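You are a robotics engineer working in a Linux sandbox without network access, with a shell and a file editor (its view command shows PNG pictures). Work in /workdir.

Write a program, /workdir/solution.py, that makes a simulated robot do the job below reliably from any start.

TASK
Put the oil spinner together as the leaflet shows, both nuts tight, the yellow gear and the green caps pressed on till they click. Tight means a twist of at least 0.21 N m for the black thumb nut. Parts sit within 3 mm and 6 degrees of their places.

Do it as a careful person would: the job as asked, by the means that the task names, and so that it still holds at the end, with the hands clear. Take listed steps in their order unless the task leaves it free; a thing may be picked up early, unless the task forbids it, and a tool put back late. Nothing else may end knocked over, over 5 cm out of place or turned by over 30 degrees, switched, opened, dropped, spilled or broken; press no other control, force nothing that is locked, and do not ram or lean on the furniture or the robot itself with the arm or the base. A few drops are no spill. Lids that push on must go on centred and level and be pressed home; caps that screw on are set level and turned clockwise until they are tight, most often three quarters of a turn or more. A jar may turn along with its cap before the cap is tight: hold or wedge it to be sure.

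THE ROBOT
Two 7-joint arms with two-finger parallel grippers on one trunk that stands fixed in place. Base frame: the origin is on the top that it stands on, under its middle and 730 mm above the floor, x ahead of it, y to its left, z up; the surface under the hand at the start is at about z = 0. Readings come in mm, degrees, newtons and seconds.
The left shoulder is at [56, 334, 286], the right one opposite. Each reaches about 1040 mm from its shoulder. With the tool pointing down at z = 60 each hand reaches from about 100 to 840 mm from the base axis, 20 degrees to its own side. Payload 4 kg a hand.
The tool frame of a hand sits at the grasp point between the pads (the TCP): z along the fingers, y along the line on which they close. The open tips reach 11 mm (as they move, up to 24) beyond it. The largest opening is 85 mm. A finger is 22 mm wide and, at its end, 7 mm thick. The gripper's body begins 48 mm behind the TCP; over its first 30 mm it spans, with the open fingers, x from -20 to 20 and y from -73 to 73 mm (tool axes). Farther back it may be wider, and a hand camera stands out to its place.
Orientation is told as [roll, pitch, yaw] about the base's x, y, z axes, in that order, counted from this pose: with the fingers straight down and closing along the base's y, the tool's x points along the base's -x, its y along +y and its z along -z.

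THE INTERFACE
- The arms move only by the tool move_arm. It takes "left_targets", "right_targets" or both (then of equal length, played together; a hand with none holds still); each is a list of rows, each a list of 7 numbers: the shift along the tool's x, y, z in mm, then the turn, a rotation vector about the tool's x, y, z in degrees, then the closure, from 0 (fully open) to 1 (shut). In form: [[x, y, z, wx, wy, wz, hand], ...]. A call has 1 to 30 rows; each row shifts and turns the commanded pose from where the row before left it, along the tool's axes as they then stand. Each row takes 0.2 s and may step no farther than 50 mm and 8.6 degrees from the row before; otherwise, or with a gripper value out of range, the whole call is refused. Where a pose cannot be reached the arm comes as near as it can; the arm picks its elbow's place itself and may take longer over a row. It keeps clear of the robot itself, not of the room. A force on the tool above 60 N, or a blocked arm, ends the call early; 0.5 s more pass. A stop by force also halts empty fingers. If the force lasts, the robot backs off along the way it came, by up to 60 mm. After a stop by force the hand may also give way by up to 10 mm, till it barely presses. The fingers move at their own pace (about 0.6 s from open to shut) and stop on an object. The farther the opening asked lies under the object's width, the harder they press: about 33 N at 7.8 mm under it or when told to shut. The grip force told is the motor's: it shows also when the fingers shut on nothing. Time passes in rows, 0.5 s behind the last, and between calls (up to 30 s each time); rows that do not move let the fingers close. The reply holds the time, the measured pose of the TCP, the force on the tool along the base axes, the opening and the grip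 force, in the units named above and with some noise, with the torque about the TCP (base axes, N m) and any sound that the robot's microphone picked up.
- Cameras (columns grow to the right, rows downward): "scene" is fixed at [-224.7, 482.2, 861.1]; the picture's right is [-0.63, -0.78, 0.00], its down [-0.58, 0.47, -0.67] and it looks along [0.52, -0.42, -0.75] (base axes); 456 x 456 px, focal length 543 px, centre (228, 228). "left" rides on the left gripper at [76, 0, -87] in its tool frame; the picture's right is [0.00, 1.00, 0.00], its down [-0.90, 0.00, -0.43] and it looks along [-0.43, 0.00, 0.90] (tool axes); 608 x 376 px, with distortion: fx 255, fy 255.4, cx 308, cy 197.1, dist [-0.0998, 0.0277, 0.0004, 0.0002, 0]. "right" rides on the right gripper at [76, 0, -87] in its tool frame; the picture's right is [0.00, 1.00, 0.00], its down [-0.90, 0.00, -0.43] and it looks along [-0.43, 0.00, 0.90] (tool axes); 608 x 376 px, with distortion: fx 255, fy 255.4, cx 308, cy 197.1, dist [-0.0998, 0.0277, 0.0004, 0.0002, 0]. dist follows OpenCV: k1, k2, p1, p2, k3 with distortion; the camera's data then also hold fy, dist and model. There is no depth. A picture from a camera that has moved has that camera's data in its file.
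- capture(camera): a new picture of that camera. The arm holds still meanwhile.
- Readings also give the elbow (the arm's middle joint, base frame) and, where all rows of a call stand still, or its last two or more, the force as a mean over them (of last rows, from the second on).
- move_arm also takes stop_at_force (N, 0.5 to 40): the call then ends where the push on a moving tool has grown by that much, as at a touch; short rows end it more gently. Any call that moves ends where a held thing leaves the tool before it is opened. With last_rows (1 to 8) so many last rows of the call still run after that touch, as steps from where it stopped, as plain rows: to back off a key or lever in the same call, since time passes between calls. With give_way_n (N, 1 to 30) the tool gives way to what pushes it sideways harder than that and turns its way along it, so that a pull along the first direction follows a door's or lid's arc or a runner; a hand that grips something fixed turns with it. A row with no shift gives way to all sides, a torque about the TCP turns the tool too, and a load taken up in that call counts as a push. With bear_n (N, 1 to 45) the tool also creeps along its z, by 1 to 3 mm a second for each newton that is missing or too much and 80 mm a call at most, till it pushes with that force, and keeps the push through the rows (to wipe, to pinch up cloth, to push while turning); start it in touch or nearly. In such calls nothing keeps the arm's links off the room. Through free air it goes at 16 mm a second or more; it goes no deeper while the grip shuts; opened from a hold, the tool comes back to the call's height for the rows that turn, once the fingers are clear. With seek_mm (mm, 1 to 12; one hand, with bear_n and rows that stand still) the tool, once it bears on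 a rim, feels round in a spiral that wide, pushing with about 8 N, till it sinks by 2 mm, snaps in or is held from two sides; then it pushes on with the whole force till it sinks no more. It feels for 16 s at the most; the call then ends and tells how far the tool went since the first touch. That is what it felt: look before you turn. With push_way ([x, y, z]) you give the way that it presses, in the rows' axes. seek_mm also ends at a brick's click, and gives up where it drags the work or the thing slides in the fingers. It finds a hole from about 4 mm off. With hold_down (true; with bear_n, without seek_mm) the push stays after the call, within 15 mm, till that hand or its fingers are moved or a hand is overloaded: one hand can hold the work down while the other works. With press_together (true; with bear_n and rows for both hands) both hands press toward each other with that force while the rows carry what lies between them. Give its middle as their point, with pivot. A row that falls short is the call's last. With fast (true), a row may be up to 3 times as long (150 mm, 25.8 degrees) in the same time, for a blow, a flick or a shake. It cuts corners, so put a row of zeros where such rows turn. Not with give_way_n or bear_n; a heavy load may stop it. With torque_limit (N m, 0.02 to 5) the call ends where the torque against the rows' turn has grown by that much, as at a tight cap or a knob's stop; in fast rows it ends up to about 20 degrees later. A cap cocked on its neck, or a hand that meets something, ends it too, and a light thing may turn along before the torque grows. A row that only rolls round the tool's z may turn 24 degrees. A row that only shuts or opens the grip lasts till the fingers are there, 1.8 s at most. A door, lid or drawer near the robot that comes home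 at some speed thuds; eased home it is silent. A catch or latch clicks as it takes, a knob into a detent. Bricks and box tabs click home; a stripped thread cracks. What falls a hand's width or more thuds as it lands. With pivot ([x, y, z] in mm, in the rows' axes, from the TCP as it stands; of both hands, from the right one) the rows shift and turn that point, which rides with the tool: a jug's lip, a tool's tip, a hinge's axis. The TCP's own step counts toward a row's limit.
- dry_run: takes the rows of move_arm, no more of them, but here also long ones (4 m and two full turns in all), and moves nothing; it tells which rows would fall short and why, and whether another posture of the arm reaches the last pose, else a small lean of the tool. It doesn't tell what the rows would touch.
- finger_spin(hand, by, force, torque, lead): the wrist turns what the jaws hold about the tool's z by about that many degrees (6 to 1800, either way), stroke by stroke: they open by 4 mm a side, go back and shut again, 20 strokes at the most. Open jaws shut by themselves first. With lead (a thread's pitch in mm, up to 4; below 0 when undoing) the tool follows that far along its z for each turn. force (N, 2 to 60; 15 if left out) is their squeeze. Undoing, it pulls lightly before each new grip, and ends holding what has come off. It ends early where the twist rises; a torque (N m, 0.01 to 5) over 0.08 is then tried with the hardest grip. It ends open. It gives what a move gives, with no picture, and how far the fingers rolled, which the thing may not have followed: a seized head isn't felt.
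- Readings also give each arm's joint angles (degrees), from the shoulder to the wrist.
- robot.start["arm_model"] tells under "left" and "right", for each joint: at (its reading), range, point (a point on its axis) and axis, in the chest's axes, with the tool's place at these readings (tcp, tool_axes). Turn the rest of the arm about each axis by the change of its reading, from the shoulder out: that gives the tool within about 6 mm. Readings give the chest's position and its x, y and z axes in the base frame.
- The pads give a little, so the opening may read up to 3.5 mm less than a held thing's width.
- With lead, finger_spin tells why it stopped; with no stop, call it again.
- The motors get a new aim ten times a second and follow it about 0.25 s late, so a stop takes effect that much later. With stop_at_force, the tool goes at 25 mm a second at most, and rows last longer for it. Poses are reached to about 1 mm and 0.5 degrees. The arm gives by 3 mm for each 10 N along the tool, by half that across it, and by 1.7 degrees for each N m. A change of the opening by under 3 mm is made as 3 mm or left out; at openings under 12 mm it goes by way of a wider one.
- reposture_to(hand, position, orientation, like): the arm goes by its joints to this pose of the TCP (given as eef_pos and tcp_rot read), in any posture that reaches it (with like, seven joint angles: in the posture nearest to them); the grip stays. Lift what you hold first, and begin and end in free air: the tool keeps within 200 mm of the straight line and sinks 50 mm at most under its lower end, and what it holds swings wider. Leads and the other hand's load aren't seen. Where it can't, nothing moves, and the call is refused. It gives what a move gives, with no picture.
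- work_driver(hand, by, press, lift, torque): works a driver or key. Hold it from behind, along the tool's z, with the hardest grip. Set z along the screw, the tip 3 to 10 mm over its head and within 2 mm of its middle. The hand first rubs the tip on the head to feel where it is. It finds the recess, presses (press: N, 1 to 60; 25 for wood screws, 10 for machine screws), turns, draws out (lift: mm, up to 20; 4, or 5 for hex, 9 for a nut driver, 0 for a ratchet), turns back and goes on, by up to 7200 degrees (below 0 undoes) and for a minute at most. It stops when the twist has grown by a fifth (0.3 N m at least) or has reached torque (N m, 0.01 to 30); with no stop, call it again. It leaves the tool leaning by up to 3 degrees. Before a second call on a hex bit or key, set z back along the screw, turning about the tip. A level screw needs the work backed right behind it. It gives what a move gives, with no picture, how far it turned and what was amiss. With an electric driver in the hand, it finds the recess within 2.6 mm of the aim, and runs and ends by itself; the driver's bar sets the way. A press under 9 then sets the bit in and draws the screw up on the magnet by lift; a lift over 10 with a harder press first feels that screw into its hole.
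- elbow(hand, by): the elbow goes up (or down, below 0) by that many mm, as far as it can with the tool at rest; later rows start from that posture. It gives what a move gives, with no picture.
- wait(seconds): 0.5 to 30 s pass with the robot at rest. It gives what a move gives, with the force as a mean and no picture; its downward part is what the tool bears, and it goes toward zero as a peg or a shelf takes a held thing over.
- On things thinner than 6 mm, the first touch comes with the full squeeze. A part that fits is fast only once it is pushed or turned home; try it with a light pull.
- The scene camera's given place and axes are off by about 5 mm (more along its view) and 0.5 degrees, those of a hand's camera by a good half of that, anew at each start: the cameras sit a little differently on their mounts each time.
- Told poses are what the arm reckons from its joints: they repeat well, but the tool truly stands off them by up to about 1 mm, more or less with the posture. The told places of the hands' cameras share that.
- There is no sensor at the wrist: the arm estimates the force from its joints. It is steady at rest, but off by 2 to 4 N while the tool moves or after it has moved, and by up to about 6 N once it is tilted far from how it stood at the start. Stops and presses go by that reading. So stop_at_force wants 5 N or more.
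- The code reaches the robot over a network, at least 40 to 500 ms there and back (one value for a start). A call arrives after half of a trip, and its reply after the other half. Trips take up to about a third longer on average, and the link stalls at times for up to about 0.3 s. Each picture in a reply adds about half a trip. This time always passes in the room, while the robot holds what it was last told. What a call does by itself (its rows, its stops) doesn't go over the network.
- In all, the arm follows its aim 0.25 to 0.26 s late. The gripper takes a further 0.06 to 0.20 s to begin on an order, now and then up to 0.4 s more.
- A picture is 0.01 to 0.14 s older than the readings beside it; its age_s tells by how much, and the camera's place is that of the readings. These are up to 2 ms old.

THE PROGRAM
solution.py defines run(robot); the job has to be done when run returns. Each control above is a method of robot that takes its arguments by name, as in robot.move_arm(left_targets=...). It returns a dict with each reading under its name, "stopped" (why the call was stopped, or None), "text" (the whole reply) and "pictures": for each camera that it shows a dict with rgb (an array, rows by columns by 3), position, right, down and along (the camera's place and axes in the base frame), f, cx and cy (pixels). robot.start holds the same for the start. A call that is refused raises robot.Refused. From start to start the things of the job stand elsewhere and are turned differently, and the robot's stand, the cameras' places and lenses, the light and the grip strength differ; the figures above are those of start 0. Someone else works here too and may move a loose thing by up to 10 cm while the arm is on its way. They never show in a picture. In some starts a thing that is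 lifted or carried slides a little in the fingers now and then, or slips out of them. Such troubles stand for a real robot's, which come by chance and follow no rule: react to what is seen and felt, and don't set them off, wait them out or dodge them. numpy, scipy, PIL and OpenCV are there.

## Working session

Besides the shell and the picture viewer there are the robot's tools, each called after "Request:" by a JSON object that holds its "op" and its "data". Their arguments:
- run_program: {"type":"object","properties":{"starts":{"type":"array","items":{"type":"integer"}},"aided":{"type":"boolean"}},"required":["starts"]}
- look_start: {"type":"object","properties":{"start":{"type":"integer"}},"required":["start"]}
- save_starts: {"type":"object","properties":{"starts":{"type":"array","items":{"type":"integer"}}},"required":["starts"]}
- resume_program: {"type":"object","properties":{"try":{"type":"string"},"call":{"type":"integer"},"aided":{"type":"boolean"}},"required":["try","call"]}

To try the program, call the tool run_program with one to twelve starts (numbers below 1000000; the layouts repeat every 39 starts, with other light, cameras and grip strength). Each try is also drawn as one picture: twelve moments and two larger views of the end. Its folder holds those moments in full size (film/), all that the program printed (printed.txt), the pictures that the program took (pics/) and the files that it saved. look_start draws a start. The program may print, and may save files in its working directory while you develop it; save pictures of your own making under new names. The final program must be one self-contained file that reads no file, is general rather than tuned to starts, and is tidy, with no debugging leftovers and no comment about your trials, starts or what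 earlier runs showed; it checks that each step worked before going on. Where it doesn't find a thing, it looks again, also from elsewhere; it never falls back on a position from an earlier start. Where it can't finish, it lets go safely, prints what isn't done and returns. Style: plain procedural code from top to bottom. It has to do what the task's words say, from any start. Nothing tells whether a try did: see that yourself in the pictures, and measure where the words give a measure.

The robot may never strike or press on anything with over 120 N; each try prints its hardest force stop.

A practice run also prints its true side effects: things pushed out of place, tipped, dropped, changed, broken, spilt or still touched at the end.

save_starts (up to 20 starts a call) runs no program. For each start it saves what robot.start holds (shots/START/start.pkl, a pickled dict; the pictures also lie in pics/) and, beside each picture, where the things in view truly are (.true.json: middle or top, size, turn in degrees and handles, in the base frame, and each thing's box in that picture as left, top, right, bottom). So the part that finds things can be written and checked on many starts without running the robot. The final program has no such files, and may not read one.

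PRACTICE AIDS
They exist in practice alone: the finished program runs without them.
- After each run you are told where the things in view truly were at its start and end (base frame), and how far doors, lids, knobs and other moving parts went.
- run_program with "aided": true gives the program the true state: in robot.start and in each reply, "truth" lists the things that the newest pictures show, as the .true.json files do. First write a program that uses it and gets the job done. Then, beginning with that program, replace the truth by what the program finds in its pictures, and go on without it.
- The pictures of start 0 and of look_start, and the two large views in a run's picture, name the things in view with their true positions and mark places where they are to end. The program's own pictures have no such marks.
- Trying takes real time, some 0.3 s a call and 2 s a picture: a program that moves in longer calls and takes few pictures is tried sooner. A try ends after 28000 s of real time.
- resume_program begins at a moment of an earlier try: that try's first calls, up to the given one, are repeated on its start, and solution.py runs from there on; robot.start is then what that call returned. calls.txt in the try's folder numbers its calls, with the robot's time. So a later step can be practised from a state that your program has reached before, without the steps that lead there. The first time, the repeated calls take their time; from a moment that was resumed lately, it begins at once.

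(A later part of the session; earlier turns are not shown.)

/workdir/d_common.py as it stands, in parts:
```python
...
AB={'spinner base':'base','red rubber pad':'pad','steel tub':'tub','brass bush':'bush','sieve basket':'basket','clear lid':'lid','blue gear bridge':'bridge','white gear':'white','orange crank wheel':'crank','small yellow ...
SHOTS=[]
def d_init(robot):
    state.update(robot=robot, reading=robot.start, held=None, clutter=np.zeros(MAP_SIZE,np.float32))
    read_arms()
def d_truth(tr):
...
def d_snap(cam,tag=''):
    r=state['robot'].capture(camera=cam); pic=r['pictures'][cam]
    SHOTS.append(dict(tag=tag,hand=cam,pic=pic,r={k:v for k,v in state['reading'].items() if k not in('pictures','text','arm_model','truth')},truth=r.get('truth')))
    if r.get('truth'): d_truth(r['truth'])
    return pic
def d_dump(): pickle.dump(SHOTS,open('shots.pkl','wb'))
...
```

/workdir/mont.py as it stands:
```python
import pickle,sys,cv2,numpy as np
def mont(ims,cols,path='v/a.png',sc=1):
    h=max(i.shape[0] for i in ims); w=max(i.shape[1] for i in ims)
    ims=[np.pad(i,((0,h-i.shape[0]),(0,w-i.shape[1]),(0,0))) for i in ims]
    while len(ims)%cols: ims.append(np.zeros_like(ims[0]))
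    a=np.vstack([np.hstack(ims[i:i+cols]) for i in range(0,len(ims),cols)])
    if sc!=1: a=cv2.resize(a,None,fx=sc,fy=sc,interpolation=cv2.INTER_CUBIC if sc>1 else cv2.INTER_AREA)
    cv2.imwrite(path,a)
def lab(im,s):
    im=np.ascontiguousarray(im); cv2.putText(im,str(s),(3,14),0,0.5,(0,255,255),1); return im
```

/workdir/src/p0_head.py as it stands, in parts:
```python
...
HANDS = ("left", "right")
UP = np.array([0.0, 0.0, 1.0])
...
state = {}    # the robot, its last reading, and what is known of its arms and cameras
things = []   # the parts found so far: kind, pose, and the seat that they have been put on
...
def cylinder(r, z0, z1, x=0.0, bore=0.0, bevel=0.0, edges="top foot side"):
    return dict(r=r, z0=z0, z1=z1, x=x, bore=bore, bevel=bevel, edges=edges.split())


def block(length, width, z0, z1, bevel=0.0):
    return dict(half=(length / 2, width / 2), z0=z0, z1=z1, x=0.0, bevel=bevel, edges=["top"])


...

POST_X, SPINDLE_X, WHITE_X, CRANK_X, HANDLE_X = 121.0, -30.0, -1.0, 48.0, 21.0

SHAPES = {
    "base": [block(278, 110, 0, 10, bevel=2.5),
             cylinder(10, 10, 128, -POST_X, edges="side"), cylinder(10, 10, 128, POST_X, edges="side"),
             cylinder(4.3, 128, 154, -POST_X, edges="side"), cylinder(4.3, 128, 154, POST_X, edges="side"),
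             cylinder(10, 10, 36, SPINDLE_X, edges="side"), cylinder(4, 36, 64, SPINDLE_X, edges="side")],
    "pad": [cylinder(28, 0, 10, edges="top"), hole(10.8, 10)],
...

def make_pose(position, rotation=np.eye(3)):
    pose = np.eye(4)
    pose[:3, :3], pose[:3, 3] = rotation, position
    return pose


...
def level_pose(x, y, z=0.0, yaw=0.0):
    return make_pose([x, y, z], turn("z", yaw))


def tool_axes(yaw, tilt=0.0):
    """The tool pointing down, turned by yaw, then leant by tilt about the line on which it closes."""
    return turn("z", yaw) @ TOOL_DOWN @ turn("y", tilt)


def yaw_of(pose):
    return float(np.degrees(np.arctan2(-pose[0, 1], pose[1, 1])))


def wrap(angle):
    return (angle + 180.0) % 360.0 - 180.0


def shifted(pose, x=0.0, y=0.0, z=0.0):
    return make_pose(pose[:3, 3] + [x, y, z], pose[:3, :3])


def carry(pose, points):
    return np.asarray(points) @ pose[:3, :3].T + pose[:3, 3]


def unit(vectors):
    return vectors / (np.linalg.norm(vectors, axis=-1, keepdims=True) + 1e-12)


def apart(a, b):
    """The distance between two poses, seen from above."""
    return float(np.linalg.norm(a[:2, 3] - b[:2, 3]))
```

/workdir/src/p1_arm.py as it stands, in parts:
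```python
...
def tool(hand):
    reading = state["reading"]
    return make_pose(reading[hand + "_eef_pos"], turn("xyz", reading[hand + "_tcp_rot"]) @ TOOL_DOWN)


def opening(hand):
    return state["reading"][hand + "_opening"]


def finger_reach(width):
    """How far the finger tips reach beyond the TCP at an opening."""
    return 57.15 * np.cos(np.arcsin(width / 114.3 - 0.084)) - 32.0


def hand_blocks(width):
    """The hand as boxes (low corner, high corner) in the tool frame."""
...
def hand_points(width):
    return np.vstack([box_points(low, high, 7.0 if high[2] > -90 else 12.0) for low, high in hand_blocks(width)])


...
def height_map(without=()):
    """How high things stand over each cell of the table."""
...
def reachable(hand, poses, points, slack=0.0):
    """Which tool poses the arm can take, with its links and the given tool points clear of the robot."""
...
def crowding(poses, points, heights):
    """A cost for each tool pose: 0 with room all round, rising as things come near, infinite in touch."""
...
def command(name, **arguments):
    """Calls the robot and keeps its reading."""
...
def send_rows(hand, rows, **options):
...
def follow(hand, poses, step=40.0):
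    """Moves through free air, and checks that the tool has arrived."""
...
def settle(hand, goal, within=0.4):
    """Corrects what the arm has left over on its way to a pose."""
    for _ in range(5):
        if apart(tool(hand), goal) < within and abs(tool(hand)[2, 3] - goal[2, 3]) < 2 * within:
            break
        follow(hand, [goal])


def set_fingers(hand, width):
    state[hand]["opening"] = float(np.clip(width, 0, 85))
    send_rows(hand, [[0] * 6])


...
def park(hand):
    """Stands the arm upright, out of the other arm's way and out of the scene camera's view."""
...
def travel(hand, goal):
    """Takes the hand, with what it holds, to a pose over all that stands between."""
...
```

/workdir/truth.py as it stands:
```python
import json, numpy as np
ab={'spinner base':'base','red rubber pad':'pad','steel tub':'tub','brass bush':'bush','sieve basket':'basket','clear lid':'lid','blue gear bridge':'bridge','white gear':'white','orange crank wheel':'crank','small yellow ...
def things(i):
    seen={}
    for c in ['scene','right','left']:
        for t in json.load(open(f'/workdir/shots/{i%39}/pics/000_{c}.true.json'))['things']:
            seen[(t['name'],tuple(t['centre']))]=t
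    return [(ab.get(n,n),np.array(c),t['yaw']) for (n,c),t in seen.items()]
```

```bash
cd /workdir && cat > src/p2_see.py <<'E'


# ---------------------------------------------------------------- pictures, and fitting a part's edges to them

FIXED, FREE = 1e-4, 1e3
ON_LEVEL = np.array([FREE, FREE, FIXED, FIXED, FIXED, FREE])    # how far x, y, z and the three turns may change
MOUNT_SPREAD = np.array([2.5, 2.5, 3.0, 0.4, 0.4, 0.4])


def make_view(camera, picture):
    """A picture with its camera's data; a hand's camera is placed by the hand's reading."""
    image = picture["rgb"].astype(np.float32)
    view = dict(camera=camera, image=cv2.GaussianBlur(image, (0, 0), 0.6), rgb=image,
                told=make_pose(picture["position"], Rotation.from_matrix(
                    np.array([picture["right"], picture["down"], picture["along"]]).T).as_matrix()),
                focal=np.array([picture["f"], picture.get("fy", picture["f"])]),
                centre=np.array([picture["cx"], picture["cy"]]), dist=picture.get("dist", np.zeros(5)))
    if camera in HANDS:
        view.update(tool=tool(camera), opening=opening(camera))
    return view


def look(camera):
    return make_view(camera, command("capture", camera=camera)["pictures"][camera])


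def nudge(change):
    return make_pose(change[:3], Rotation.from_rotvec(change[3:], degrees=True).as_matrix())


def eye_pose(view):
    return view["told"] @ nudge(state[view["camera"]]["mount"]) if view["camera"] in HANDS else view["told"]


def project(view, points):
    """Pixels of points in the base frame; those behind or far beside the camera land outside the picture."""
    eye = eye_pose(view)
    local = (points - eye[:3, 3]) @ eye[:3, :3]
    x, y = np.moveaxis(np.clip(local[..., :2] / np.maximum(local[..., 2:], 1.0), -2.2, 2.2), -1, 0)
    k1, k2, p1, p2, k3 = view["dist"]
    r2 = x * x + y * y
    scale = 1 + r2 * (k1 + r2 * (k2 + r2 * k3))
    bent = np.stack([x * scale + 2 * p1 * x * y + p2 * (r2 + 2 * x * x),
                     y * scale + p1 * (r2 + 2 * y * y) + 2 * p2 * x * y], -1)
    return bent * view["focal"] + view["centre"]


def in_picture(view, pixels, border=2.0):
    size = np.array(view["image"].shape[1::-1])
    return ((pixels >= border) & (pixels <= size - 1 - border)).all(-1)


def sample(image, pixels):
    flat = pixels.reshape(-1, pixels.shape[-2], 2).astype(np.float32)
    values = cv2.remap(image, flat[..., 0], flat[..., 1], cv2.INTER_LINEAR, borderMode=cv2.BORDER_REPLICATE)
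    return values.reshape(pixels.shape[:-1] + image.shape[2:])


def crosses_box(points, eye, low, high):
    """Whether the lines of sight from the points to the eye pass through a box."""
    ray = eye - points
    ray = np.where(abs(ray) < 1e-9, 1e-9, ray)
    a, b = (low - points) / ray, (high - points) / ray
    return np.maximum(np.minimum(a, b).max(-1), 0) < np.minimum(np.maximum(a, b).min(-1), 1)


def hidden_by(kind, pose, points, eye, grow):
    """Which points a part, grown by so much, hides from the eye."""
    inverse = np.linalg.inv(pose)
    points, eye = carry(inverse, points), carry(inverse, eye)
    hidden = np.zeros(len(points), bool)
    for solid in SHAPES[kind]:
        extra = grow - (0.45 * solid["bevel"] if grow < 0 else 0)
        z0, z1 = solid["z0"] - extra, solid["z1"] + extra
        if "half" in solid:
            x, y = np.array(solid["half"]) + extra
            hidden |= crosses_box(points, eye, np.array([-x, -y, z0]), np.array([x, y, z1]))
        elif solid["z1"] > solid["z0"]:
            start, ray = points - [solid["x"], 0, 0], eye - points
            rise = np.where(abs(ray[:, 2]) < 1e-9, 1e-9, ray[:, 2])
            a, b = np.sort(np.clip([(z0 - start[:, 2]) / rise, (z1 - start[:, 2]) / rise], 0, 1), axis=0)
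            nearest = np.clip(-(start * ray)[:, :2].sum(1) / ((ray[:, :2] ** 2).sum(1) + 1e-9), a, b)
            radii = [np.linalg.norm((start + t[:, None] * ray)[:, :2], axis=1) for t in (nearest, a, b)]
            hidden |= (b > a) & (radii[0] < solid["r"] + extra) & (np.maximum(*radii[1:]) > solid["bore"] - extra)
    return hidden


def hidden_by_hand(view, points):
    if "tool" not in view:
        return np.zeros(len(points), bool)
    inverse = np.linalg.inv(view["tool"])
    boxes = hand_blocks(view["opening"])
    boxes = boxes[boxes[:, 1, 0] < 30]
    return crosses_box(carry(inverse, points)[:, None], carry(inverse, eye_pose(view)[:3, 3]),
                       boxes[:, 0] - 1.5, boxes[:, 1] + 1.5).any(1)


def edge_points(kind, eye):
    """Points on a part's edges and outline as seen from the eye, in its own frame, and the edges' directions."""
    edges = []    # points, the normals of the two faces that meet there, the bevel between them
    for solid in SHAPES[kind]:
        z0, z1, bevel = solid["z0"], solid["z1"], solid["bevel"]
        if "half" in solid:
            for axis, sign in ((0, 1), (0, -1), (1, 1), (1, -1)):
                out, along = sign * np.eye(3)[axis], np.eye(3)[1 - axis]
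                span = solid["half"][1 - axis] - bevel - 2
                line = out * solid["half"][axis] + np.linspace(-span, span, int(8 + span / 4))[:, None] * along
                edges += [(line + z1 * UP, out, UP, bevel), (line + z0 * UP, out, -UP, 0.0)][:1 + (bevel > 0)]
            continue
        centre = np.array([solid["x"], 0, 0])
        around = np.linspace(0, 2 * np.pi, int(16 + 1.2 * solid["r"]), endpoint=False)
        out = np.stack([np.cos(around), np.sin(around), 0 * around], 1)
        rims = dict(top=(solid["r"], z1, out, UP, bevel), foot=(solid["r"], z0, out, -UP, 0.0),
                    hole=(solid["r"], z1, -out, UP, 0.0), bore=(solid["bore"], z1, -out, UP, 0.0))
        for name in solid["edges"]:
            if name in rims:
                radius, z, *faces = rims[name]
                edges.append((centre + radius * out + z * UP, *faces))
            elif np.hypot(*(eye - centre)[:2]) > 1.5 * solid["r"]:
                bearing = np.arctan2(*(eye - centre)[1::-1])
                spread = np.arccos(solid["r"] / np.hypot(*(eye - centre)[:2]))
                levels = np.linspace(z0 + 2, z1 - bevel - 2, int(3 + (z1 - z0) / 8))[:, None] * UP
                for angle in (bearing - spread, bearing + spread):
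                    normal = np.array([np.cos(angle), np.sin(angle), 0])
                    edges.append((centre + solid["r"] * normal + levels, normal, np.cross(UP, normal), -1.0))
    points, first, second = (np.vstack([np.broadcast_to(edge[i], edge[0].shape) for edge in edges]) for i in range(3))
    bevel = np.concatenate([np.full(len(edge[0]), edge[3]) for edge in edges])
    sight, tangents = unit(eye - points), np.cross(first, second)
    facing = np.stack([(first * sight).sum(1), (second * sight).sum(1)]) > 0
    across = unit(np.cross(tangents, sight))
    across *= np.sign((across * (first + second)).sum(1, keepdims=True))
    points = points + np.maximum(bevel, 0)[:, None] * (across - first - second)
    seen = (bevel < 0) | (facing[0] != facing[1]) | (facing.all(0) & (bevel < 0.5))
    return points[seen], tangents[seen]


def scan_edges(view, thing, reach, others):
    """The picture's contrast across each visible edge point of a part, within reach pixels of it."""
    pose, eye = thing["pose"], eye_pose(view)[:3, 3]
    points, tangents = edge_points(thing["kind"], carry(np.linalg.inv(pose), eye))
    points, tangents = carry(pose, points), tangents @ pose[:3, :3].T
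    pixels = project(view, points)
    seen = in_picture(view, pixels, 5) & ~hidden_by(thing["kind"], pose, points, eye, -0.3)
    seen &= ~hidden_by_hand(view, points)
    for near in others:
        if near is not thing and seen.any():
            seen &= ~hidden_by(near["kind"], near["pose"], points + 0.5 * UP, eye, 0.3)
    points, tangents, pixels = points[seen], tangents[seen], pixels[seen]
    if len(points) < 4:
        return None
    slopes = np.stack([project(view, points + 0.1 * axis) - pixels for axis in np.eye(3)], -1) / 0.1
    along = unit((slopes @ tangents[..., None])[..., 0])
    across = along[:, ::-1] * [1, -1]
    offsets = np.arange(-reach - 0.5, reach + 0.6, 0.5)
    lines = pixels[:, None] + offsets[:, None] * across[:, None]
    colours = np.mean([sample(view["image"], lines + side * along[:, None]) for side in (-1.5, 0, 1.5)], 0)
    contrast = np.linalg.norm(colours[:, 2:] - colours[:, :-2], axis=-1)
    relative = contrast / (np.linalg.norm(colours[:, 1:-1], axis=-1) + 40)
    pull = (across[:, None] @ slopes)[:, 0]
    per_degree = np.radians(1.0)
    lens = eye_pose(view)[:3, :3]
    return dict(offsets=offsets[1:-1], contrast=contrast, strength=relative / (relative + 0.05), pixels=pixels,
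                by_part=np.hstack([pull, per_degree * np.cross(points - pose[:3, 3], pull)]),
                by_mount=-np.hstack([pull @ lens, per_degree * np.cross(points - eye, pull) @ lens]))


def move_thing(thing, change):
    pose = thing["pose"]
    thing["pose"] = make_pose(pose[:3, 3] + change[:3], nudge(change)[:3, :3] @ pose[:3, :3])


def search_fit(views, thing, within, others, axes=np.eye(3)[:2]):
    """Shifts a part along two axes, and turns it if it is long, to where its edges meet most contrast."""
    scans = [scan for scan in (scan_edges(view, thing, int(2.4 * within) + 2, others) for view in views) if scan]
    if not scans:
        return
    steps = np.linspace(-within, within, 2 * int(min(within * 1.5, 16)) + 1)
    turns = np.linspace(-within, within, 11) / 4 if thing["kind"] in ("base", "bridge") else [0.0]
    a, b, spin = (grid.reshape(-1, 1) for grid in np.meshgrid(steps, steps, turns))
    changes = np.hstack([a * axes[0] + b * axes[1], 0 * spin, 0 * spin, spin]).astype(np.float32)
    score = 0
    for scan in scans:
        some = slice(None, None, 1 + len(scan["pixels"]) // 120)
        strength = scan["strength"][some]
        index = np.round((changes @ scan["by_part"][some].T.astype(np.float32) - scan["offsets"][0]) * 2).astype(int)
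        score = score + strength[np.arange(len(strength)), np.clip(index, 0, strength.shape[1] - 1)].sum(1)
    move_thing(thing, changes[np.argmax(score * (1 - 0.05 * np.hypot(a, b)[:, 0] / within))].astype(float))


def nearest_edges(scan, width):
    """For each edge point: how many pixels away the likeliest edge lies, and how clear it is."""
    contrast, offsets = scan["contrast"], scan["offsets"]
    peaks = (contrast[:, 1:-1] >= contrast[:, :-2]) & (contrast[:, 1:-1] > contrast[:, 2:])
    merit = peaks * scan["strength"][:, 1:-1] * np.exp(-0.5 * (offsets[1:-1] / width) ** 2)
    index, rows = merit.argmax(1) + 1, np.arange(len(contrast))
    left, middle, right = (contrast[rows, index + k] for k in (-1, 0, 1))
    fine = np.clip(0.5 * (right - left) / np.maximum(2 * middle - left - right, 1e-6), -1, 1)
    return offsets[index] + 0.5 * fine, scan["strength"][rows, index] * peaks.any(1)


def refine_fit(views, group, spread=ON_LEVEL, others=(), hand=None, widths=(2.5, 1.5, 1.0, 1.0)):
    """Least squares of the parts' poses, and of the hand's camera mount if a hand is named.

    Each part gets its support: about 0.6 where clear edges lie all along its outline, 0.2 on bare table.
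    """
    total = np.zeros(6 * len(group) + 6)
    for width in widths:
        rows, misses, weights = [np.zeros((0, len(total)))], [np.zeros(0)], [np.zeros(0)]
        for number, thing in enumerate(group):
            supports = [np.zeros(0)]
            for view in views:
                scan = scan_edges(view, thing, int(2 * width) + 1, others)
                if scan:
                    miss, clear = nearest_edges(scan, width)
                    row = np.zeros((len(miss), len(total)))
                    row[:, 6 * number:6 * number + 6], row[:, -6:] = scan["by_part"], scan["by_mount"]
                    rows.append(row), misses.append(miss), weights.append(clear ** 2)
                    supports.append(clear * np.exp(-0.5 * (miss / 1.2) ** 2))
            supports = np.concatenate(supports)
            thing["support"] = float(supports.sum() / max(len(supports), 12))
        rows, misses, weights = np.vstack(rows), np.concatenate(misses), np.concatenate(weights)
        prior = np.concatenate([np.minimum(spread, [30, 30, 30, 30, 30, 30 if thing["kind"] in TURNED else FIXED])
                                for thing in group] + [MOUNT_SPREAD if hand else np.full(6, FIXED)]) ** -2.0
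        total[-6:] = state[hand]["mount"] if hand else 0
        change = np.zeros(len(total))
        for _ in range(4):
            robust = weights / (1 + ((misses - rows @ change) / (0.5 * width)) ** 2)
            change = np.linalg.solve(rows.T * robust @ rows + np.diag(prior), rows.T @ (robust * misses) - prior * total)
        total += change
        for number, thing in enumerate(group):
            move_thing(thing, change[6 * number:6 * number + 6])
        if hand:
            state[hand]["mount"] = total[-6:].copy()
E
sed -i 's/^COUNT = .*/&\nTURNED = ("base", "bridge", "crank")    # parts that are not round/' src/p0_head.py
cat > off.py <<'E'
# offline harness
import glob,pickle,sys,types
import numpy as np, cv2
from mont import mont, lab
np.set_printoptions(suppress=True,precision=2,linewidth=170)
import os
for f in sorted(glob.glob('/workdir/src/p*.py'))+['/workdir/d_common.py']: exec(compile(open(f).read(),f,'exec'))
import truth as TR
def load(run):
    st=int(run.split('start')[-1]); things.clear()
    rb=types.SimpleNamespace(start=pickle.load(open(f'/workdir/shots/{st%39}/start.pkl','rb')))
    d_init(rb)
    S=pickle.load(open(f'{run}/shots.pkl','rb'))
    for s in S:
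        state['reading']=s['r']; s['view']=make_view(s['hand'],s['pic'])
    return S
def truth_things(S):
    things.clear()
    for s in S:
        if s.get('truth'): d_truth(s['truth'])
    for t in things: t['true']=t['pose'].copy()
def overlay(view,group,others=(),c=None,w=70,sc=3):
    if c is None: c=project(view,carry(group[0]['pose'],[0,0,8.]))
    M=np.array([[sc,0,(w-c[0])*sc],[0,sc,(w-c[1])*sc]],float)
    im=cv2.warpAffine(view['rgb'][...,::-1].astype(np.uint8),M,(2*w*sc,2*w*sc),flags=cv2.INTER_CUBIC)
    for t in group:
        s=scan_edges(view,t,3,others)
        if s:
            for p in s['pixels']: cv2.circle(im,tuple(np.round((M@[*p,1])*16).astype(int)),14,(0,255,0) if t['kind']!='cap' else (255,0,255),-1,cv2.LINE_AA,4)
    return im
E
cat > t1.py <<'E'
from off import *
ims=[]
for run in sorted(glob.glob('runs/00[89]_*')):
    S=load(run); truth_things(S)
    for h in HANDS:
        V=[s['view'] for s in S if s['hand']==h and s['tag']=='bridge']
        if len(V)<3: continue
        G=[dict(kind=t['kind'],pose=t['true'].copy(),true=t['true']) for t in things if t['kind'] in('bridge',)]
        t0=time.time()
        refine_fit(V,G,others=[t for t in things if t['kind']!='bridge'],hand=h,widths=(6,6,4,3,2,1.5,1,1))
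        res=[]
        for v in V:
            g=dict(G[0]); refine_fit([v],[g]); res.append((g['pose'][:2,3]-G[0]['pose'][:2,3]).round(2).tolist())
        print(run,h,state[h]['mount'],'sup %.2f'%G[0]['support'],G[0]['pose'][:2,3]-G[0]['true'][:2,3],res,'%.2fs'%(time.time()-t0))
        out=''
        for s in S:
            if s['hand']==h and s['tag'] in SHAPES and s['tag']!='bridge':
                t=min((t for t in things if t['kind']==s['tag']),key=lambda t:apart(t['true'],s['view']['tool']))
                t['pose']=shifted(t['true'],3,-3)
                search_fit([s['view']],t,7,things); refine_fit([s['view']],[t],others=things)
                out+=f"{t['kind']} {(t['pose'][:2,3]-t['true'][:2,3]).round(1)} {t['support']:.2f}; "
                if run.endswith('start0'): ims.append(lab(overlay(s['view'],[t],things,c=project(s['view'],carry(t['pose'],[-30 if t['kind']=='base' else 0,0,max(x['z1'] for x in SHAPES[t['kind']])*.5 if t['kind']!='base' else 20])),**(dict(w=150,sc=1) if t['kind'] in('tub','lid','basket','base') else dict(w=50,sc=3))),t['kind']))
        print('   ',out)
mont(ims,5)
E
python3 t1.py
```

```text
runs/008_start0 left [ 1.7  -0.74  1.14  0.39 -0.03 -0.06] sup 0.75 [0.69 0.43] [[0.0, 0.11], [0.01, -0.2], [-0.04, 0.02], [0.04, 0.11]] 0.15s
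    bush [0.8 0.2] 0.78; base [0.4 1.3] 0.56; white [0.7 0.1] 0.30; cap [-0.2  0.2] 0.57; nut [-0.8 -0.3] 0.59; tub [-0.5  0.6] 0.68; basket [0.2 0.9] 0.55; 
runs/008_start0 right [-0.29  3.15 -4.72  0.34 -0.11 -0.04] sup 0.82 [-0.86 -0.51] [[-0.0, -0.07], [0.03, 0.16], [0.02, -0.08], [-0.06, 0.11]] 0.15s
    lid [-1.4  1.2] 0.59; cap [-1.3  0. ] 0.60; yellow [-1.1 -0.7] 0.52; 
runs/008_start12 left [ 1.39 -1.02  2.45  0.04 -0.06 -0.06] sup 0.77 [-0.97  0.41] [[0.0, -0.02], [0.03, -0.15], [0.01, 0.02], [-0.02, 0.11]] 0.15s
    lid [-0.5  0.8] 0.58; crank [1.  0.9] 0.39; cap [-1.1  0.4] 0.59; nut [-0.5  1.3] 0.60; base [ 0.4 -1.2] 0.66; cap [-1.   0.7] 0.55; basket [-1.   0.4] 0.47; tub [-0.9 -0.3] 0.66; 
runs/009_start17 left [-0.56 -2.32  4.21 -0.27  0.04  0.04] sup 0.79 [0.59 0.43] [[-0.0, 0.01], [0.03, 0.28], [0.0, -0.15], [-0.07, -0.12]] 0.15s
    yellow [1.3 0. ] 0.45; nut [0.4 0.6] 0.64; cap [0.1 0.8] 0.60; tub [-0.3  1.1] 0.54; basket [0.8 1.6] 0.51; 
runs/009_start17 right [ 2.26 -0.56 -3.57  0.01 -0.1  -0.11] sup 0.81 [-0.02  0.24] [[0.03, 0.31], [-0.0, -0.27], [-0.08, 0.03], [0.06, -0.0]] 0.15s
    crank [2.  0.2] 0.47; lid [-0.3  1. ] 0.57; cap [-0.   0.8] 0.62; base [-0.4 -0.5] 0.59; nut [-0.6 -0.1] 0.64; 
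runs/009_start6 left [-2.34  0.68 -0.39 -0.11 -0.03  0.06] sup 0.80 [ 0.48 -0.88] [[0.01, 0.05], [-0.07, -0.54], [-0.01, 0.06], [0.07, 0.09]] 0.15s
    yellow [-0.7 -0.9] 0.46; bush [ 0.1 -0.7] 0.76; nut [-0.6 -0.8] 0.66; nut [ 0.2 -0.1] 0.65; basket [-0.4 -0.6] 0.49; cap [-0.3 -1.2] 0.51; tub [-0.5 -0.8] 0.61; 
runs/009_start6 right [ 0.86  1.88  1.25  0.01  0.03 -0.01] sup 0.78 [ 0.91 -0.53] [[-0.02, 0.28], [0.01, -0.49], [-0.04, -0.04], [0.11, -0.06]] 0.15s
    lid [ 1.3 -0.7] 0.57; cap [0.7 0.2] 0.63; base [0.1 0. ] 0.61; 
```

View /workdir/v/a.png

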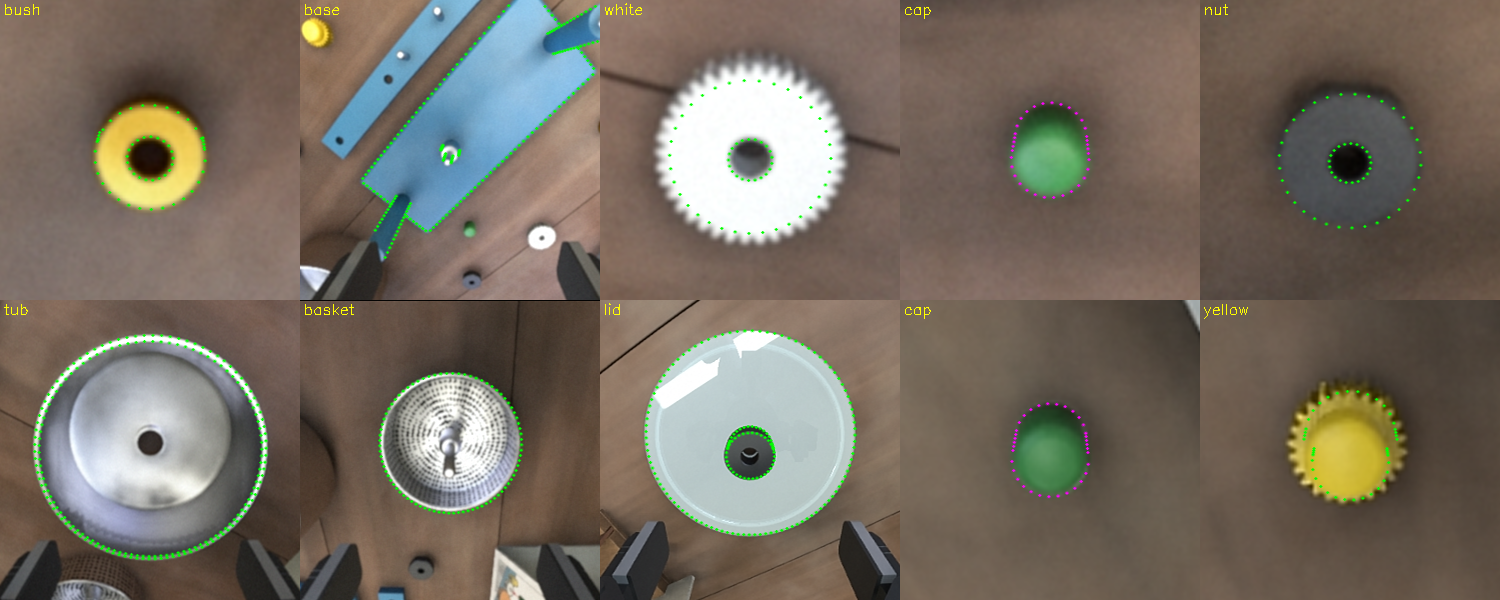

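```bash
cd /workdir && cat > tune.py <<'E'
from off import *
import copy
G=[]  # (kind, views, thing, others, mounts)
def add_run(run,extra=()):
    S=load(run); truth_things(S); T=list(things)
    for e in extra:
        S2=pickle.load(open(f'{e}/shots.pkl','rb'))
        for s in S2: state['reading']=s['r']; s['view']=make_view(s['hand'],s['pic'])
        S+=S2
    for h in HANDS:
        V=[s['view'] for s in S if s['hand']==h and s['tag']=='bridge']
        if len(V)<3: continue
        B=[dict(t) for t in T if t['kind']=='bridge']
        refine_fit(V,B,others=[t for t in T if t['kind']!='bridge'],hand=h,widths=(6,6,4,3,2,1.5,1,1))
        for t in T:
            V=[s['view'] for s in S if s['hand']==h and s['tag']!='survey' and np.linalg.norm(eye_pose(s['view'])[:3,3]-t['true'][:3,3])<(200 if t['kind'] in('bush','cap','nut','yellow','white','pad','crank') else 340)]
            g=dict(t); O=[o for o in T if o is not t and apart(o['true'],t['true'])<200]
            V=[v for v in V if (lambda s: s and len(s['pixels'])>20)(scan_edges(v,g,2,O))][:5]
            if V:
                search_fit(V,g,3,O); refine_fit(V,[g],others=O); G.append((t['kind'],V,g,O,h,state[h]['mount'].copy()))
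add_run('runs/008_start0',['runs/004_start0','runs/005_start0'])
for r in ['runs/008_start12','runs/009_start6','runs/009_start17']: add_run(r)
def score(kind):
    out=[]
    for k,V,g,O,h,m in G:
        if k==kind:
            state[h]['mount']=m; g=dict(g); refine_fit(V,[g],others=O,widths=(1.5,1)); 
            ss=[]
            for v in V:
                s=scan_edges(v,g,3,O)
                if s: mi,cl=nearest_edges(s,1.2); ss.append(cl*np.exp(-0.5*(mi/0.7)**2))
            out.append(np.concatenate(ss).mean())
    return np.mean(out)
def tune(kind,params):
    best=score(kind); b0=best
    def ap(p,d):
        for i,key,sg in p:
            s=SHAPES[kind][i]
            if key in('hx','hy'): hh=list(s['half']); hh[key=='hy']+=d*sg; s['half']=tuple(hh)
            elif key=='z': s['z0']+=d*sg; s['z1']+=d*sg
            else: s[key]+=d*sg
    for step in (1.6,0.8,0.4,0.2):
        for p in params:
            for d in (step,-step):
                n=0
                while n<4:
                    ap(p,d); sc=score(kind)
                    if sc>best+2e-4: best=sc; n+=1
                    else: ap(p,-d); break
                if n: break
    print(kind,'%.3f->%.3f'%(b0,best),[{k:np.round(v,1).tolist() for k,v in s.items() if k!='edges' and v!=0} for s in SHAPES[kind]],flush=True)
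P=lambda i,k:[(i,k,1)]
if __name__=='__main__':
    SHAPES['yellow'][0].update(r=12,edges=['top']); SHAPES['white'][0]['r']=19; SHAPES['crank'][0]['r']=32; SHAPES['yellow'][1]['r']=9
    tune('bridge',[P(0,'hy'),[(1,'x',-1),(2,'x',1)],P(3,'x'),[(1,'r',1),(2,'r',1),(3,'r',1)]])
    tune('pad',[P(0,'r'),P(1,'r')]); tune('bush',[P(0,'r'),P(1,'r')]); tune('white',[P(0,'r'),P(1,'r')])
    tune('crank',[P(0,'r'),P(1,'r'),P(2,'x'),P(2,'r'),P(2,'bevel')])
    tune('yellow',[P(0,'r'),P(0,'z1'),P(1,'r'),P(1,'bevel')]); tune('cap',[P(0,'r'),P(0,'bevel')]); tune('nut',[P(0,'r'),P(2,'r')])
    tune('lid',[P(0,'r'),P(0,'z1'),P(1,'r'),P(1,'z0')]); tune('tub',[P(0,'r'),P(0,'bore'),P(0,'z1')]); tune('basket',[P(0,'z1'),P(0,'r')])
    tune('base',[P(0,'z1'),P(0,'bevel'),P(0,'hx'),P(0,'hy'),[(1,'x',-1),(2,'x',1),(3,'x',-1),(4,'x',1)],[(1,'r',1),(2,'r',1)],[(3,'r',1),(4,'r',1)],[(5,'x',1),(6,'x',1)],P(5,'r'),P(6,'r')])
E
time python3 tune.py
```

```text
bridge 0.677->0.717 [{'half': [137.0, 16.0], 'z1': 12}, {'r': 4.6, 'z0': 12, 'z1': 12, 'x': -121.0}, {'r': 4.6, 'z0': 12, 'z1': 12, 'x': 121.0}, {'r': 4.6, 'z0': 12, 'z1': 12, 'x': -29.0}, {'r': 4, 'z0': 12, 'z1': 38, 'x': -1.0}, {'r': 4, 'z0': 12, 'z1': 38, 'x': 48.0}]
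pad 0.634->0.659 [{'r': 27.8, 'z1': 10}, {'r': 10.8, 'z0': 10, 'z1': 10}]
bush 0.611->0.706 [{'r': 10.6, 'z1': 10}, {'r': 4.6, 'z0': 10, 'z1': 10}]
white 0.647->0.721 [{'r': 18.8, 'z1': 12}, {'r': 4.2, 'z0': 12, 'z1': 12}]
crank 0.500->0.740 [{'r': 32.4, 'z1': 12}, {'r': 4.0, 'z0': 12, 'z1': 12}, {'r': 6.8, 'z0': 12, 'z1': 46, 'x': 22.6, 'bevel': 2.8}]
yellow 0.478->0.563 [{'r': 12.6, 'z1': 11.2}, {'r': 9.0, 'z0': 12, 'z1': 23, 'bevel': 3.7}]
cap 0.500->0.551 [{'r': 8.0, 'z1': 18, 'bevel': 4.3}]
nut 0.541->0.589 [{'r': 13.7, 'z0': 6, 'z1': 16}, {'r': 10, 'z1': 6}, {'r': 4.0, 'z0': 16, 'z1': 16}]
lid 0.454->0.585 [{'r': 72.0, 'z1': 9.6}, {'r': 15.8, 'z0': 4.8, 'z1': 26}]
tub 0.515->0.713 [{'r': 68.5, 'z1': 73.6, 'bore': 68.3, 'bevel': 1.0}, {'r': 68, 'z1': 3}]
basket 0.337->0.738 [{'r': 55.5, 'z1': 45.6, 'bore': 53, 'bevel': 1.0}, {'r': 54, 'z1': 3}, {'r': 8, 'z0': 3, 'z1': 40}, {'r': 4, 'z0': 40, 'z1': 100}]
base 0.379->0.478 [{'half': [138.6, 54.8], 'z1': 13.8, 'bevel': 2.9}, {'r': 9.8, 'z0': 10, 'z1': 128, 'x': -121.2}, {'r': 9.8, 'z0': 10, 'z1': 128, 'x': 121.2}, {'r': 3.9, 'z0': 128, 'z1': 154, 'x': -121.2}, {'r': 3.9, 'z0': 128, 'z1': 154, 'x': 121.2}, {'r': 10.0, 'z0': 10, 'z1': 36, 'x': -29.4}, {'r': 3.8, 'z0': 36, 'z1': 64, 'x': -29.4}]
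real	0m49.520s
user	0m49.350s
sys	0m0.577s
```

```bash
cd /workdir && python3 - <<'E'
s=open('src/p0_head.py').read()
a=s.index('POST_X, SPINDLE_X'); b=s.index('COUNT =')
s=s[:a]+'''POST_X, SPINDLE_X, WHITE_X, CRANK_X, HANDLE_X = 121.0, -29.0, 1.0, 51.0, 22.5

SHAPES = {
    "base": [block(277.5, 109.6, 0, 14, bevel=3.0),
             cylinder(9.9, 14, 128, -POST_X, edges="side"), cylinder(9.9, 14, 128, POST_X, edges="side"),
             cylinder(3.9, 128, 154, -POST_X, edges="side"), cylinder(3.9, 128, 154, POST_X, edges="side"),
             cylinder(10, 14, 37, SPINDLE_X, edges="side"), cylinder(3.9, 37, 66, SPINDLE_X, edges="side")],
    "pad": [cylinder(27.9, 0, 10, edges="top"), hole(10.8, 10)],
    "tub": [cylinder(70.5, 0, 74, bore=68.2, bevel=1.0, edges="top bore"), cylinder(68, 0, 3, edges="")],
    "bush": [cylinder(10.7, 0, 10, edges="top side"), hole(4.6, 10)],
    "basket": [cylinder(55.5, 0, 46, bore=53, bevel=1.0, edges="top"), cylinder(54, 0, 3, edges=""),
               cylinder(8, 3, 40, edges=""), cylinder(4, 40, 100, edges="")],
    "lid": [cylinder(72, 0, 9.5, edges="top"), cylinder(15.8, 5, 26, edges="top side")],
    "bridge": [block(274, 32, 0, 12), hole(4.6, 12, -POST_X), hole(4.6, 12, POST_X), hole(4.6, 12, SPINDLE_X),
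               cylinder(3.9, 12, 38, WHITE_X, edges="side"), cylinder(3.9, 12, 38, CRANK_X, edges="side")],
    "nut": [cylinder(13.8, 6, 16, edges="top"), cylinder(10, 0, 6, edges=""), hole(4.0, 16)],
    "yellow": [cylinder(12.4, 0, 11.5, edges="top"), cylinder(9, 11.5, 23, bevel=3.7, edges="top side")],
    "white": [cylinder(18.8, 0, 12, edges="top"), hole(4.2, 12)],
    "crank": [cylinder(32.4, 0, 12, edges="top"), hole(4.1, 12), cylinder(6.8, 12, 46, HANDLE_X, bevel=2.8)],
    "cap": [cylinder(8, 0, 18, bevel=4.0)],
}
'''+s[b:]
open('src/p0_head.py','w').write(s)
E
cat > t1.py <<'E'
from tune import *
tune('bridge',[P(4,'x'),P(5,'x'),P(3,'x')])
tune('base',[[(5,'x',1),(6,'x',1)],[(1,'z1',1),(2,'z1',1),(3,'z0',1),(4,'z0',1)]])
E
python3 t1.py
cat > x1.py <<'E'
GRIP={"pad":(56,1.5),"tub":(3,52),"bush":(22,1.5),"basket":(8,70),"lid":(32,12),"bridge":(32,1.5),"nut":(30,4),"yellow":(22,1.5),"white":(34,1.5),"crank":(62,1.5),"cap":(16,4)}
def get(kind,i=0): return [t for t in things if t['kind']==kind][i]
def grasp_pose(t,yaw):
    w,tip=GRIP[t['kind']]; R=tool_axes(yaw)
    return make_pose(t['pose'][:3,3]+UP*(tip+finger_reach(w))+(R[:,1]*69.3 if t['kind']=='tub' else 0),R)
def dlook(h,tag):
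    return make_view(h,d_snap(h,tag))
def say(h,tag):
    r=state['reading']; extra=[l for l in r['text'].split('\n') if not any(l.startswith(k) for k in('t:','left_','right_','chest','left joints','right joints'))]
    print(tag,'t',r['t'],r[h+'_eef_pos'],'F',r[h+'_force'],'op',r[h+'_opening'],r[h+'_grasp_force'],extra,file=LOG,flush=True)
def calibrate(h):
    t=get('bridge'); pts=hand_points(85); H=height_map(); V=[]; c=t['pose'][:3,3]
    for want,dz in [(0,110),(120,110),(240,110),(60,230)]:
        G=np.array([make_pose(c*[1,1,0]+[0,0,38+dz]-tool_axes(y)[:,0]*25,tool_axes(y)) for y in range(0,360,15)])
        cost=crowding(G,pts,H)+np.where(reachable(h,G,pts),0,np.inf)+abs(wrap(np.arange(0,360,15)-want))/30
        travel(h,G[cost.argmin()]); V.append(dlook(h,'bridge'))
    refine_fit(V,[t],others=things,hand=h,widths=(6,6,4,3,2,1.5,1,1)); print('mount',state[h]['mount'],t['support'],file=LOG)
def inspect(h,tag,x=SPINDLE_X,z=200):
    b=get('base'); c=carry(b['pose'],[x,0,0]); pts=hand_points(85); set_fingers(h,85)
    Y=np.array([yaw_of(b['pose'])+90,yaw_of(b['pose'])-90])
    G=np.array([make_pose(c+[0,0,z]-tool_axes(y)[:,0]*25,tool_axes(y)) for y in Y])
    cost=crowding(G,pts,height_map())+np.where(reachable(h,G,pts),0,np.inf)+abs(wrap(Y-yaw_of(tool(h))))/90
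    travel(h,G[cost.argmin()]); v=dlook(h,'inspect '+tag)
    search_fit([v],b,4,things); refine_fit([v],[b],others=things); print('base',b['pose'][:2,3].round(2),round(yaw_of(b['pose']),2),round(b['support'],2),file=LOG)
    print('   truth',[(AB[t['name']],t['centre'],t['foot_top_z'],t['tilt']) for t in SHOTS[-1]['truth'] if AB.get(t['name'])==tag],file=LOG)
    return v
def pick(h,t,yaws=None):
    k=t['kind']; w,tip=GRIP[k]; ow=min(85,w+(22 if k in('tub','basket') else 14))
    Y=np.arange(0,360,15.) if yaws is None else np.array(yaws)
    G=np.array([grasp_pose(t,y) for y in Y]); pts=hand_points(ow); pts[:,2]-=0
    G2=G.copy(); G2[:,2,3]+=50
    cost=crowding(G,pts,height_map([t]))+np.where(reachable(h,G,pts)&reachable(h,G2,pts),0,np.inf)+abs(wrap(Y-yaw_of(tool(h))))/180
    assert np.isfinite(cost.min()),k
    y=Y[cost.argmin()]; travel(h,shifted(grasp_pose(t,y),z=50)); v=dlook(h,'hover '+k); y0=yaw_of(t['pose'])
    search_fit([v],t,5,things); refine_fit([v],[t],others=things); y+=yaw_of(t['pose'])-y0
    print('pick',k,t['pose'][:3,3].round(1),round(t['support'],2),file=LOG)
    g=grasp_pose(t,y); state[h]['opening']=ow; follow(h,[shifted(g,z=35)]); follow(h,[g],10); settle(h,g); say(h,'at')
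    set_fingers(h,0 if w<10 else w-9); say(h,'grip')
    ih=np.linalg.inv(tool(h))@t['pose']; ih[1,3]=-69.3 if k=='tub' else 0
    t['in_hand']=ih; state['held']=t
    follow(h,[shifted(tool(h),z=30)],10); say(h,'lift'); dlook(h,'held '+k); SHOTS[-1]['in_hand']=ih
def place(h,t,target,top,seat,rel=None,err=(0,0),force=None):
    k=t['kind']; by=yaw_of(get('base')['pose']); ih=t['in_hand']
    Y=by+(np.arange(0,360,15.) if rel is None else np.array(rel))
    G=np.array([level_pose(*target[:2],seat,y)@np.linalg.inv(ih) for y in Y])
    pts=hand_points(GRIP[k][0]+10); G2=G.copy(); G2[:,2,3]+=top-seat+10; G3=G.copy(); G3[:,2,3]+=3
    cost=crowding(G3,pts,height_map([t]))+np.where(reachable(h,G,pts)&reachable(h,G2,pts),0,np.inf)+abs(wrap(np.array([yaw_of(g) for g in G])-yaw_of(tool(h))))/180
    if not np.isfinite(cost.min()): print('no clear place',file=LOG); cost=np.where(reachable(h,G,pts),0,np.inf)
    g=shifted(G[cost.argmin()],*err); travel(h,shifted(g,z=top-seat+8)); settle(h,shifted(g,z=top-seat+8)); say(h,'over'); dlook(h,'over '+k); SHOTS[-1]['in_hand']=ih
    def z(): return (tool(h)@ih)[2,3]
    def down(d,step): return send_rows(h,[[0,0,step,0,0,0]]*int(np.ceil(d/step)),stop_at_force=6)
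    r=down(z()-seat+4,1.5); say(h,'down z=%.1f'%z())
    if z()>top-6:
        send_rows(h,[[0]*6]*2,bear_n=10,seek_mm=4); say(h,'seek z=%.1f'%z())
    if force:
        send_rows(h,[[0]*6]*15,bear_n=force); say(h,'press z=%.1f'%z())
    t['pose']=tool(h)@ih; set_fingers(h,GRIP[k][0]+10); state['held']=None; say(h,'open')
    follow(h,[shifted(tool(h),z=25)],10)
def run(robot):
    global LOG
    d_init(robot); d_truth(robot.start['truth']); LOG=open('log.txt','w')
    try:
        for h in HANDS: park(h)
        d_snap('scene','scene'); h='left'
        calibrate(h); inspect(h,'base')
        B=lambda x: carry(get('base')['pose'],[x,0,0])
        for k,top,seat in [('pad',66,14),('tub',66,24),('bush',66,36),('basket',66,44),('lid',148,92)]:
            t=get(k); pick(h,t); place(h,t,B(SPINDLE_X),top,seat); inspect(h,k)
        t=get('bridge'); y=yaw_of(t['pose']); pick(h,t,[y,y+180]); place(h,t,B(0),154,126,[0]); inspect(h,'bridge',0,230)
    finally:
        d_dump(); LOG.close()
E
cat src/p0_head.py src/p1_arm.py src/p2_see.py d_common.py x1.py > solution.py
```

```text
bridge 0.678->0.678 [{'half': [137.0, 16.0], 'z1': 12}, {'r': 4.6, 'z0': 12, 'z1': 12, 'x': -121.0}, {'r': 4.6, 'z0': 12, 'z1': 12, 'x': 121.0}, {'r': 4.6, 'z0': 12, 'z1': 12, 'x': -29.0}, {'r': 3.9, 'z0': 12, 'z1': 38, 'x': 1.2}, {'r': 3.9, 'z0': 12, 'z1': 38, 'x': 51.0}]
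base 0.481->0.483 [{'half': [138.8, 54.8], 'z1': 14, 'bevel': 3.0}, {'r': 9.9, 'z0': 14, 'z1': 126.8, 'x': -121.0}, {'r': 9.9, 'z0': 14, 'z1': 126.8, 'x': 121.0}, {'r': 3.9, 'z0': 126.8, 'z1': 154, 'x': -121.0}, {'r': 3.9, 'z0': 126.8, 'z1': 154, 'x': 121.0}, {'r': 10, 'z0': 14, 'z1': 37, 'x': -29.2}, {'r': 3.9, 'z0': 37, 'z1': 66, 'x': -29.2}]
```

Request:
{"op": "run_program", "data": {"starts": [0], "aided": true}}

```text
start 0: the program crashed; ended at 191 s after 122 calls; force stops 0; side effects: none; picture: runs/010_start0/film.png
truly, at the start (base frame, mm): spinner base middle [312.0, 24.0, 77.0], turned -89.0 degrees; red rubber pad middle [222.0, -201.0, 5.0], turned 47.0 degrees; steel tub middle [297.0, 314.0, 37.0], turned 72.0 degrees; brass bush middle [200.0, -94.0, 5.0], turned -28.0 degrees; sieve basket middle [486.0, 345.0, 50.0], turned 106.0 degrees; clear lid middle [431.0, -299.0, 13.0], turned 8.0 degrees; blue gear bridge middle [409.0, 18.0, 19.0], turned -90.0 degrees; white gear middle [140.0, 57.0, 6.0], turned -161.0 degrees; orange crank wheel middle [200.0, -327.0, 23.0], turned 20.0 degrees; small yellow gear middle [492.0, 63.0, 12.0], turned -114.0 degrees; black thumb nut middle [153.0, 178.0, 8.0], turned -109.0 degrees; black thumb nut middle [452.0, 196.0, 8.0], turned -67.0 degrees; green axle cap middle [218.0, 117.0, 9.0], turned -2.0 degrees; green axle cap middle [498.0, -91.0, 9.0], turned 94.0 degrees; leaflet middle [634.0, 10.0, 133.0], turned -90.0 degrees
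truly, at the end (base frame, mm): spinner base middle [312.0, 24.0, 77.0], turned -89.0 degrees; red rubber pad middle [266.0, -162.0, 5.0], turned 47.0 degrees; steel tub middle [312.0, 54.0, 51.0], turned 33.0 degrees; sieve basket middle [312.0, 53.0, 100.0], turned 106.0 degrees; clear lid middle [431.0, -299.0, 13.0], turned 8.0 degrees; blue gear bridge middle [409.0, 18.0, 19.0], turned -90.0 degrees; white gear middle [140.0, 57.0, 6.0], turned -161.0 degrees; orange crank wheel middle [200.0, -327.0, 23.0], turned 20.0 degrees; small yellow gear middle [492.0, 63.0, 12.0], turned -114.0 degrees; black thumb nut middle [153.0, 178.0, 8.0], turned -109.0 degrees; black thumb nut middle [452.0, 196.0, 8.0], turned -67.0 degrees; green axle cap middle [218.0, 117.0, 9.0], turned -2.0 degrees; green axle cap middle [498.0, -91.0, 9.0], turned 94.0 degrees; leaflet middle [634.0, 10.0, 133.0], turned -90.0 degrees
Traceback (most recent call last):
  File "solution.py", line 790, in run
    t=get(k); pick(h,t); place(h,t,B(SPINDLE_X),top,seat); inspect(h,k)
              ~~~~^^^^^
  File "solution.py", line 755, in pick
    assert np.isfinite(cost.min()),k
           ~~~~~~~~~~~^^^^^^^^^^^^
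AssertionError: lid
```

```bash
cd /workdir; cat runs/010_start0/log.txt | cut -c1-330 | grep -v '^at\|^open' | sed 's/stopped in row/row/; s/the force on the tool changed by as much as was asked.*/FORCE/'
```

```text
mount [ 1.36361887 -0.84563919  1.13971413  0.38503581  0.01886876 -0.02067817] 0.741993885399974
base [312.6   24.87] -88.49 0.64
   truth [('base', [312.0, 24.0, 77.0], [0.0, 154.0], 0)]
pick pad [ 221.7 -201.9   -0. ] 0.2
grip t 55.1 [221.2, -201.4, 22.0] F [-1.0, -0.3, -0.2] op 47.2 0.0 []
lift t 56.3 [221.6, -201.5, 52.3] F [-0.3, 0.5, -1.5] op 47.2 0.0 []
over t 63.1 [311.6, 54.0, 96.1] F [-0.9, 0.9, 0.3] op 47.2 0.1 []
down z=13.4 t 73.1 [312.3, 53.9, 35.4] F [-2.0, 0.4, 2.6] op 47.2 0.1 ["row 13 (left hand): FORCE
base [312.46  24.82] -88.51 0.65
   truth [('pad', [266.0, -162.0, 5.0], [0.0, 10.0], 0)]
pick tub [297.6 314.    0. ] 0.63
grip t 96.6 [315.9, 380.3, 76.8] F [-1.6, -0.2, 2.0] op 4.3 29.9 []
lift t 97.8 [316.3, 380.9, 107.0] F [-0.4, 0.9, -3.9] op 4.3 30.0 []
over t 106.6 [369.2, 92.8, 150.7] F [-1.7, -2.4, -2.2] op 4.3 29.7 []
down z=20.0 t 115.1 [368.6, 92.4, 96.8] F [-1.3, -2.3, 0.0] op 4.3 30.3 []
base [312.66  24.96] -88.52 0.64
   truth [('tub', [312.0, 54.0, 51.0], [14.0, 88.0], 0)]
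pick bush [200.7 -93.9   0. ] 0.69
grip t 140.8 [200.2, -93.9, 26.1] F [-1.4, 0.3, -0.8] op 20.5 25.8 []
lift t 142.0 [200.3, -94.2, 56.5] F [-0.4, 0.4, -2.3] op 20.5 25.8 []
over t 148.9 [311.1, 54.0, 100.3] F [-1.9, 0.3, -0.4] op 20.5 26.4 []
down z=39.2 t 154.8 [311.6, 53.9, 65.3] F [-2.1, 0.2, 1.6] op 20.5 25.6 ["row 26 (left hand): FORCE
base [312.81  24.94] -88.55 0.65
   truth [('bush', [312.0, 53.0, 45.0], [40.0, 50.0], 0)]
pick basket [484.4 344.7  -0. ] 0.81
grip t 168.0 [484.5, 344.7, 95.5] F [-1.7, -1.4, 1.1] op 7.6 32.5 []
lift t 169.3 [483.9, 344.7, 125.5] F [-2.7, 0.2, -3.6] op 7.6 33.1 []
over t 179.5 [312.0, 53.1, 169.5] F [0.8, 0.3, -2.1] op 7.6 32.7 []
down z=50.0 t 184.1 [311.9, 52.8, 145.5] F [-0.4, 0.0, 1.6] op 7.6 32.7 ["row 19 (left hand): FORCE
base [312.48  25.24] -88.59 0.66
   truth [('basket', [312.0, 53.0, 100.0], [50.0, 150.0], 0)]
```

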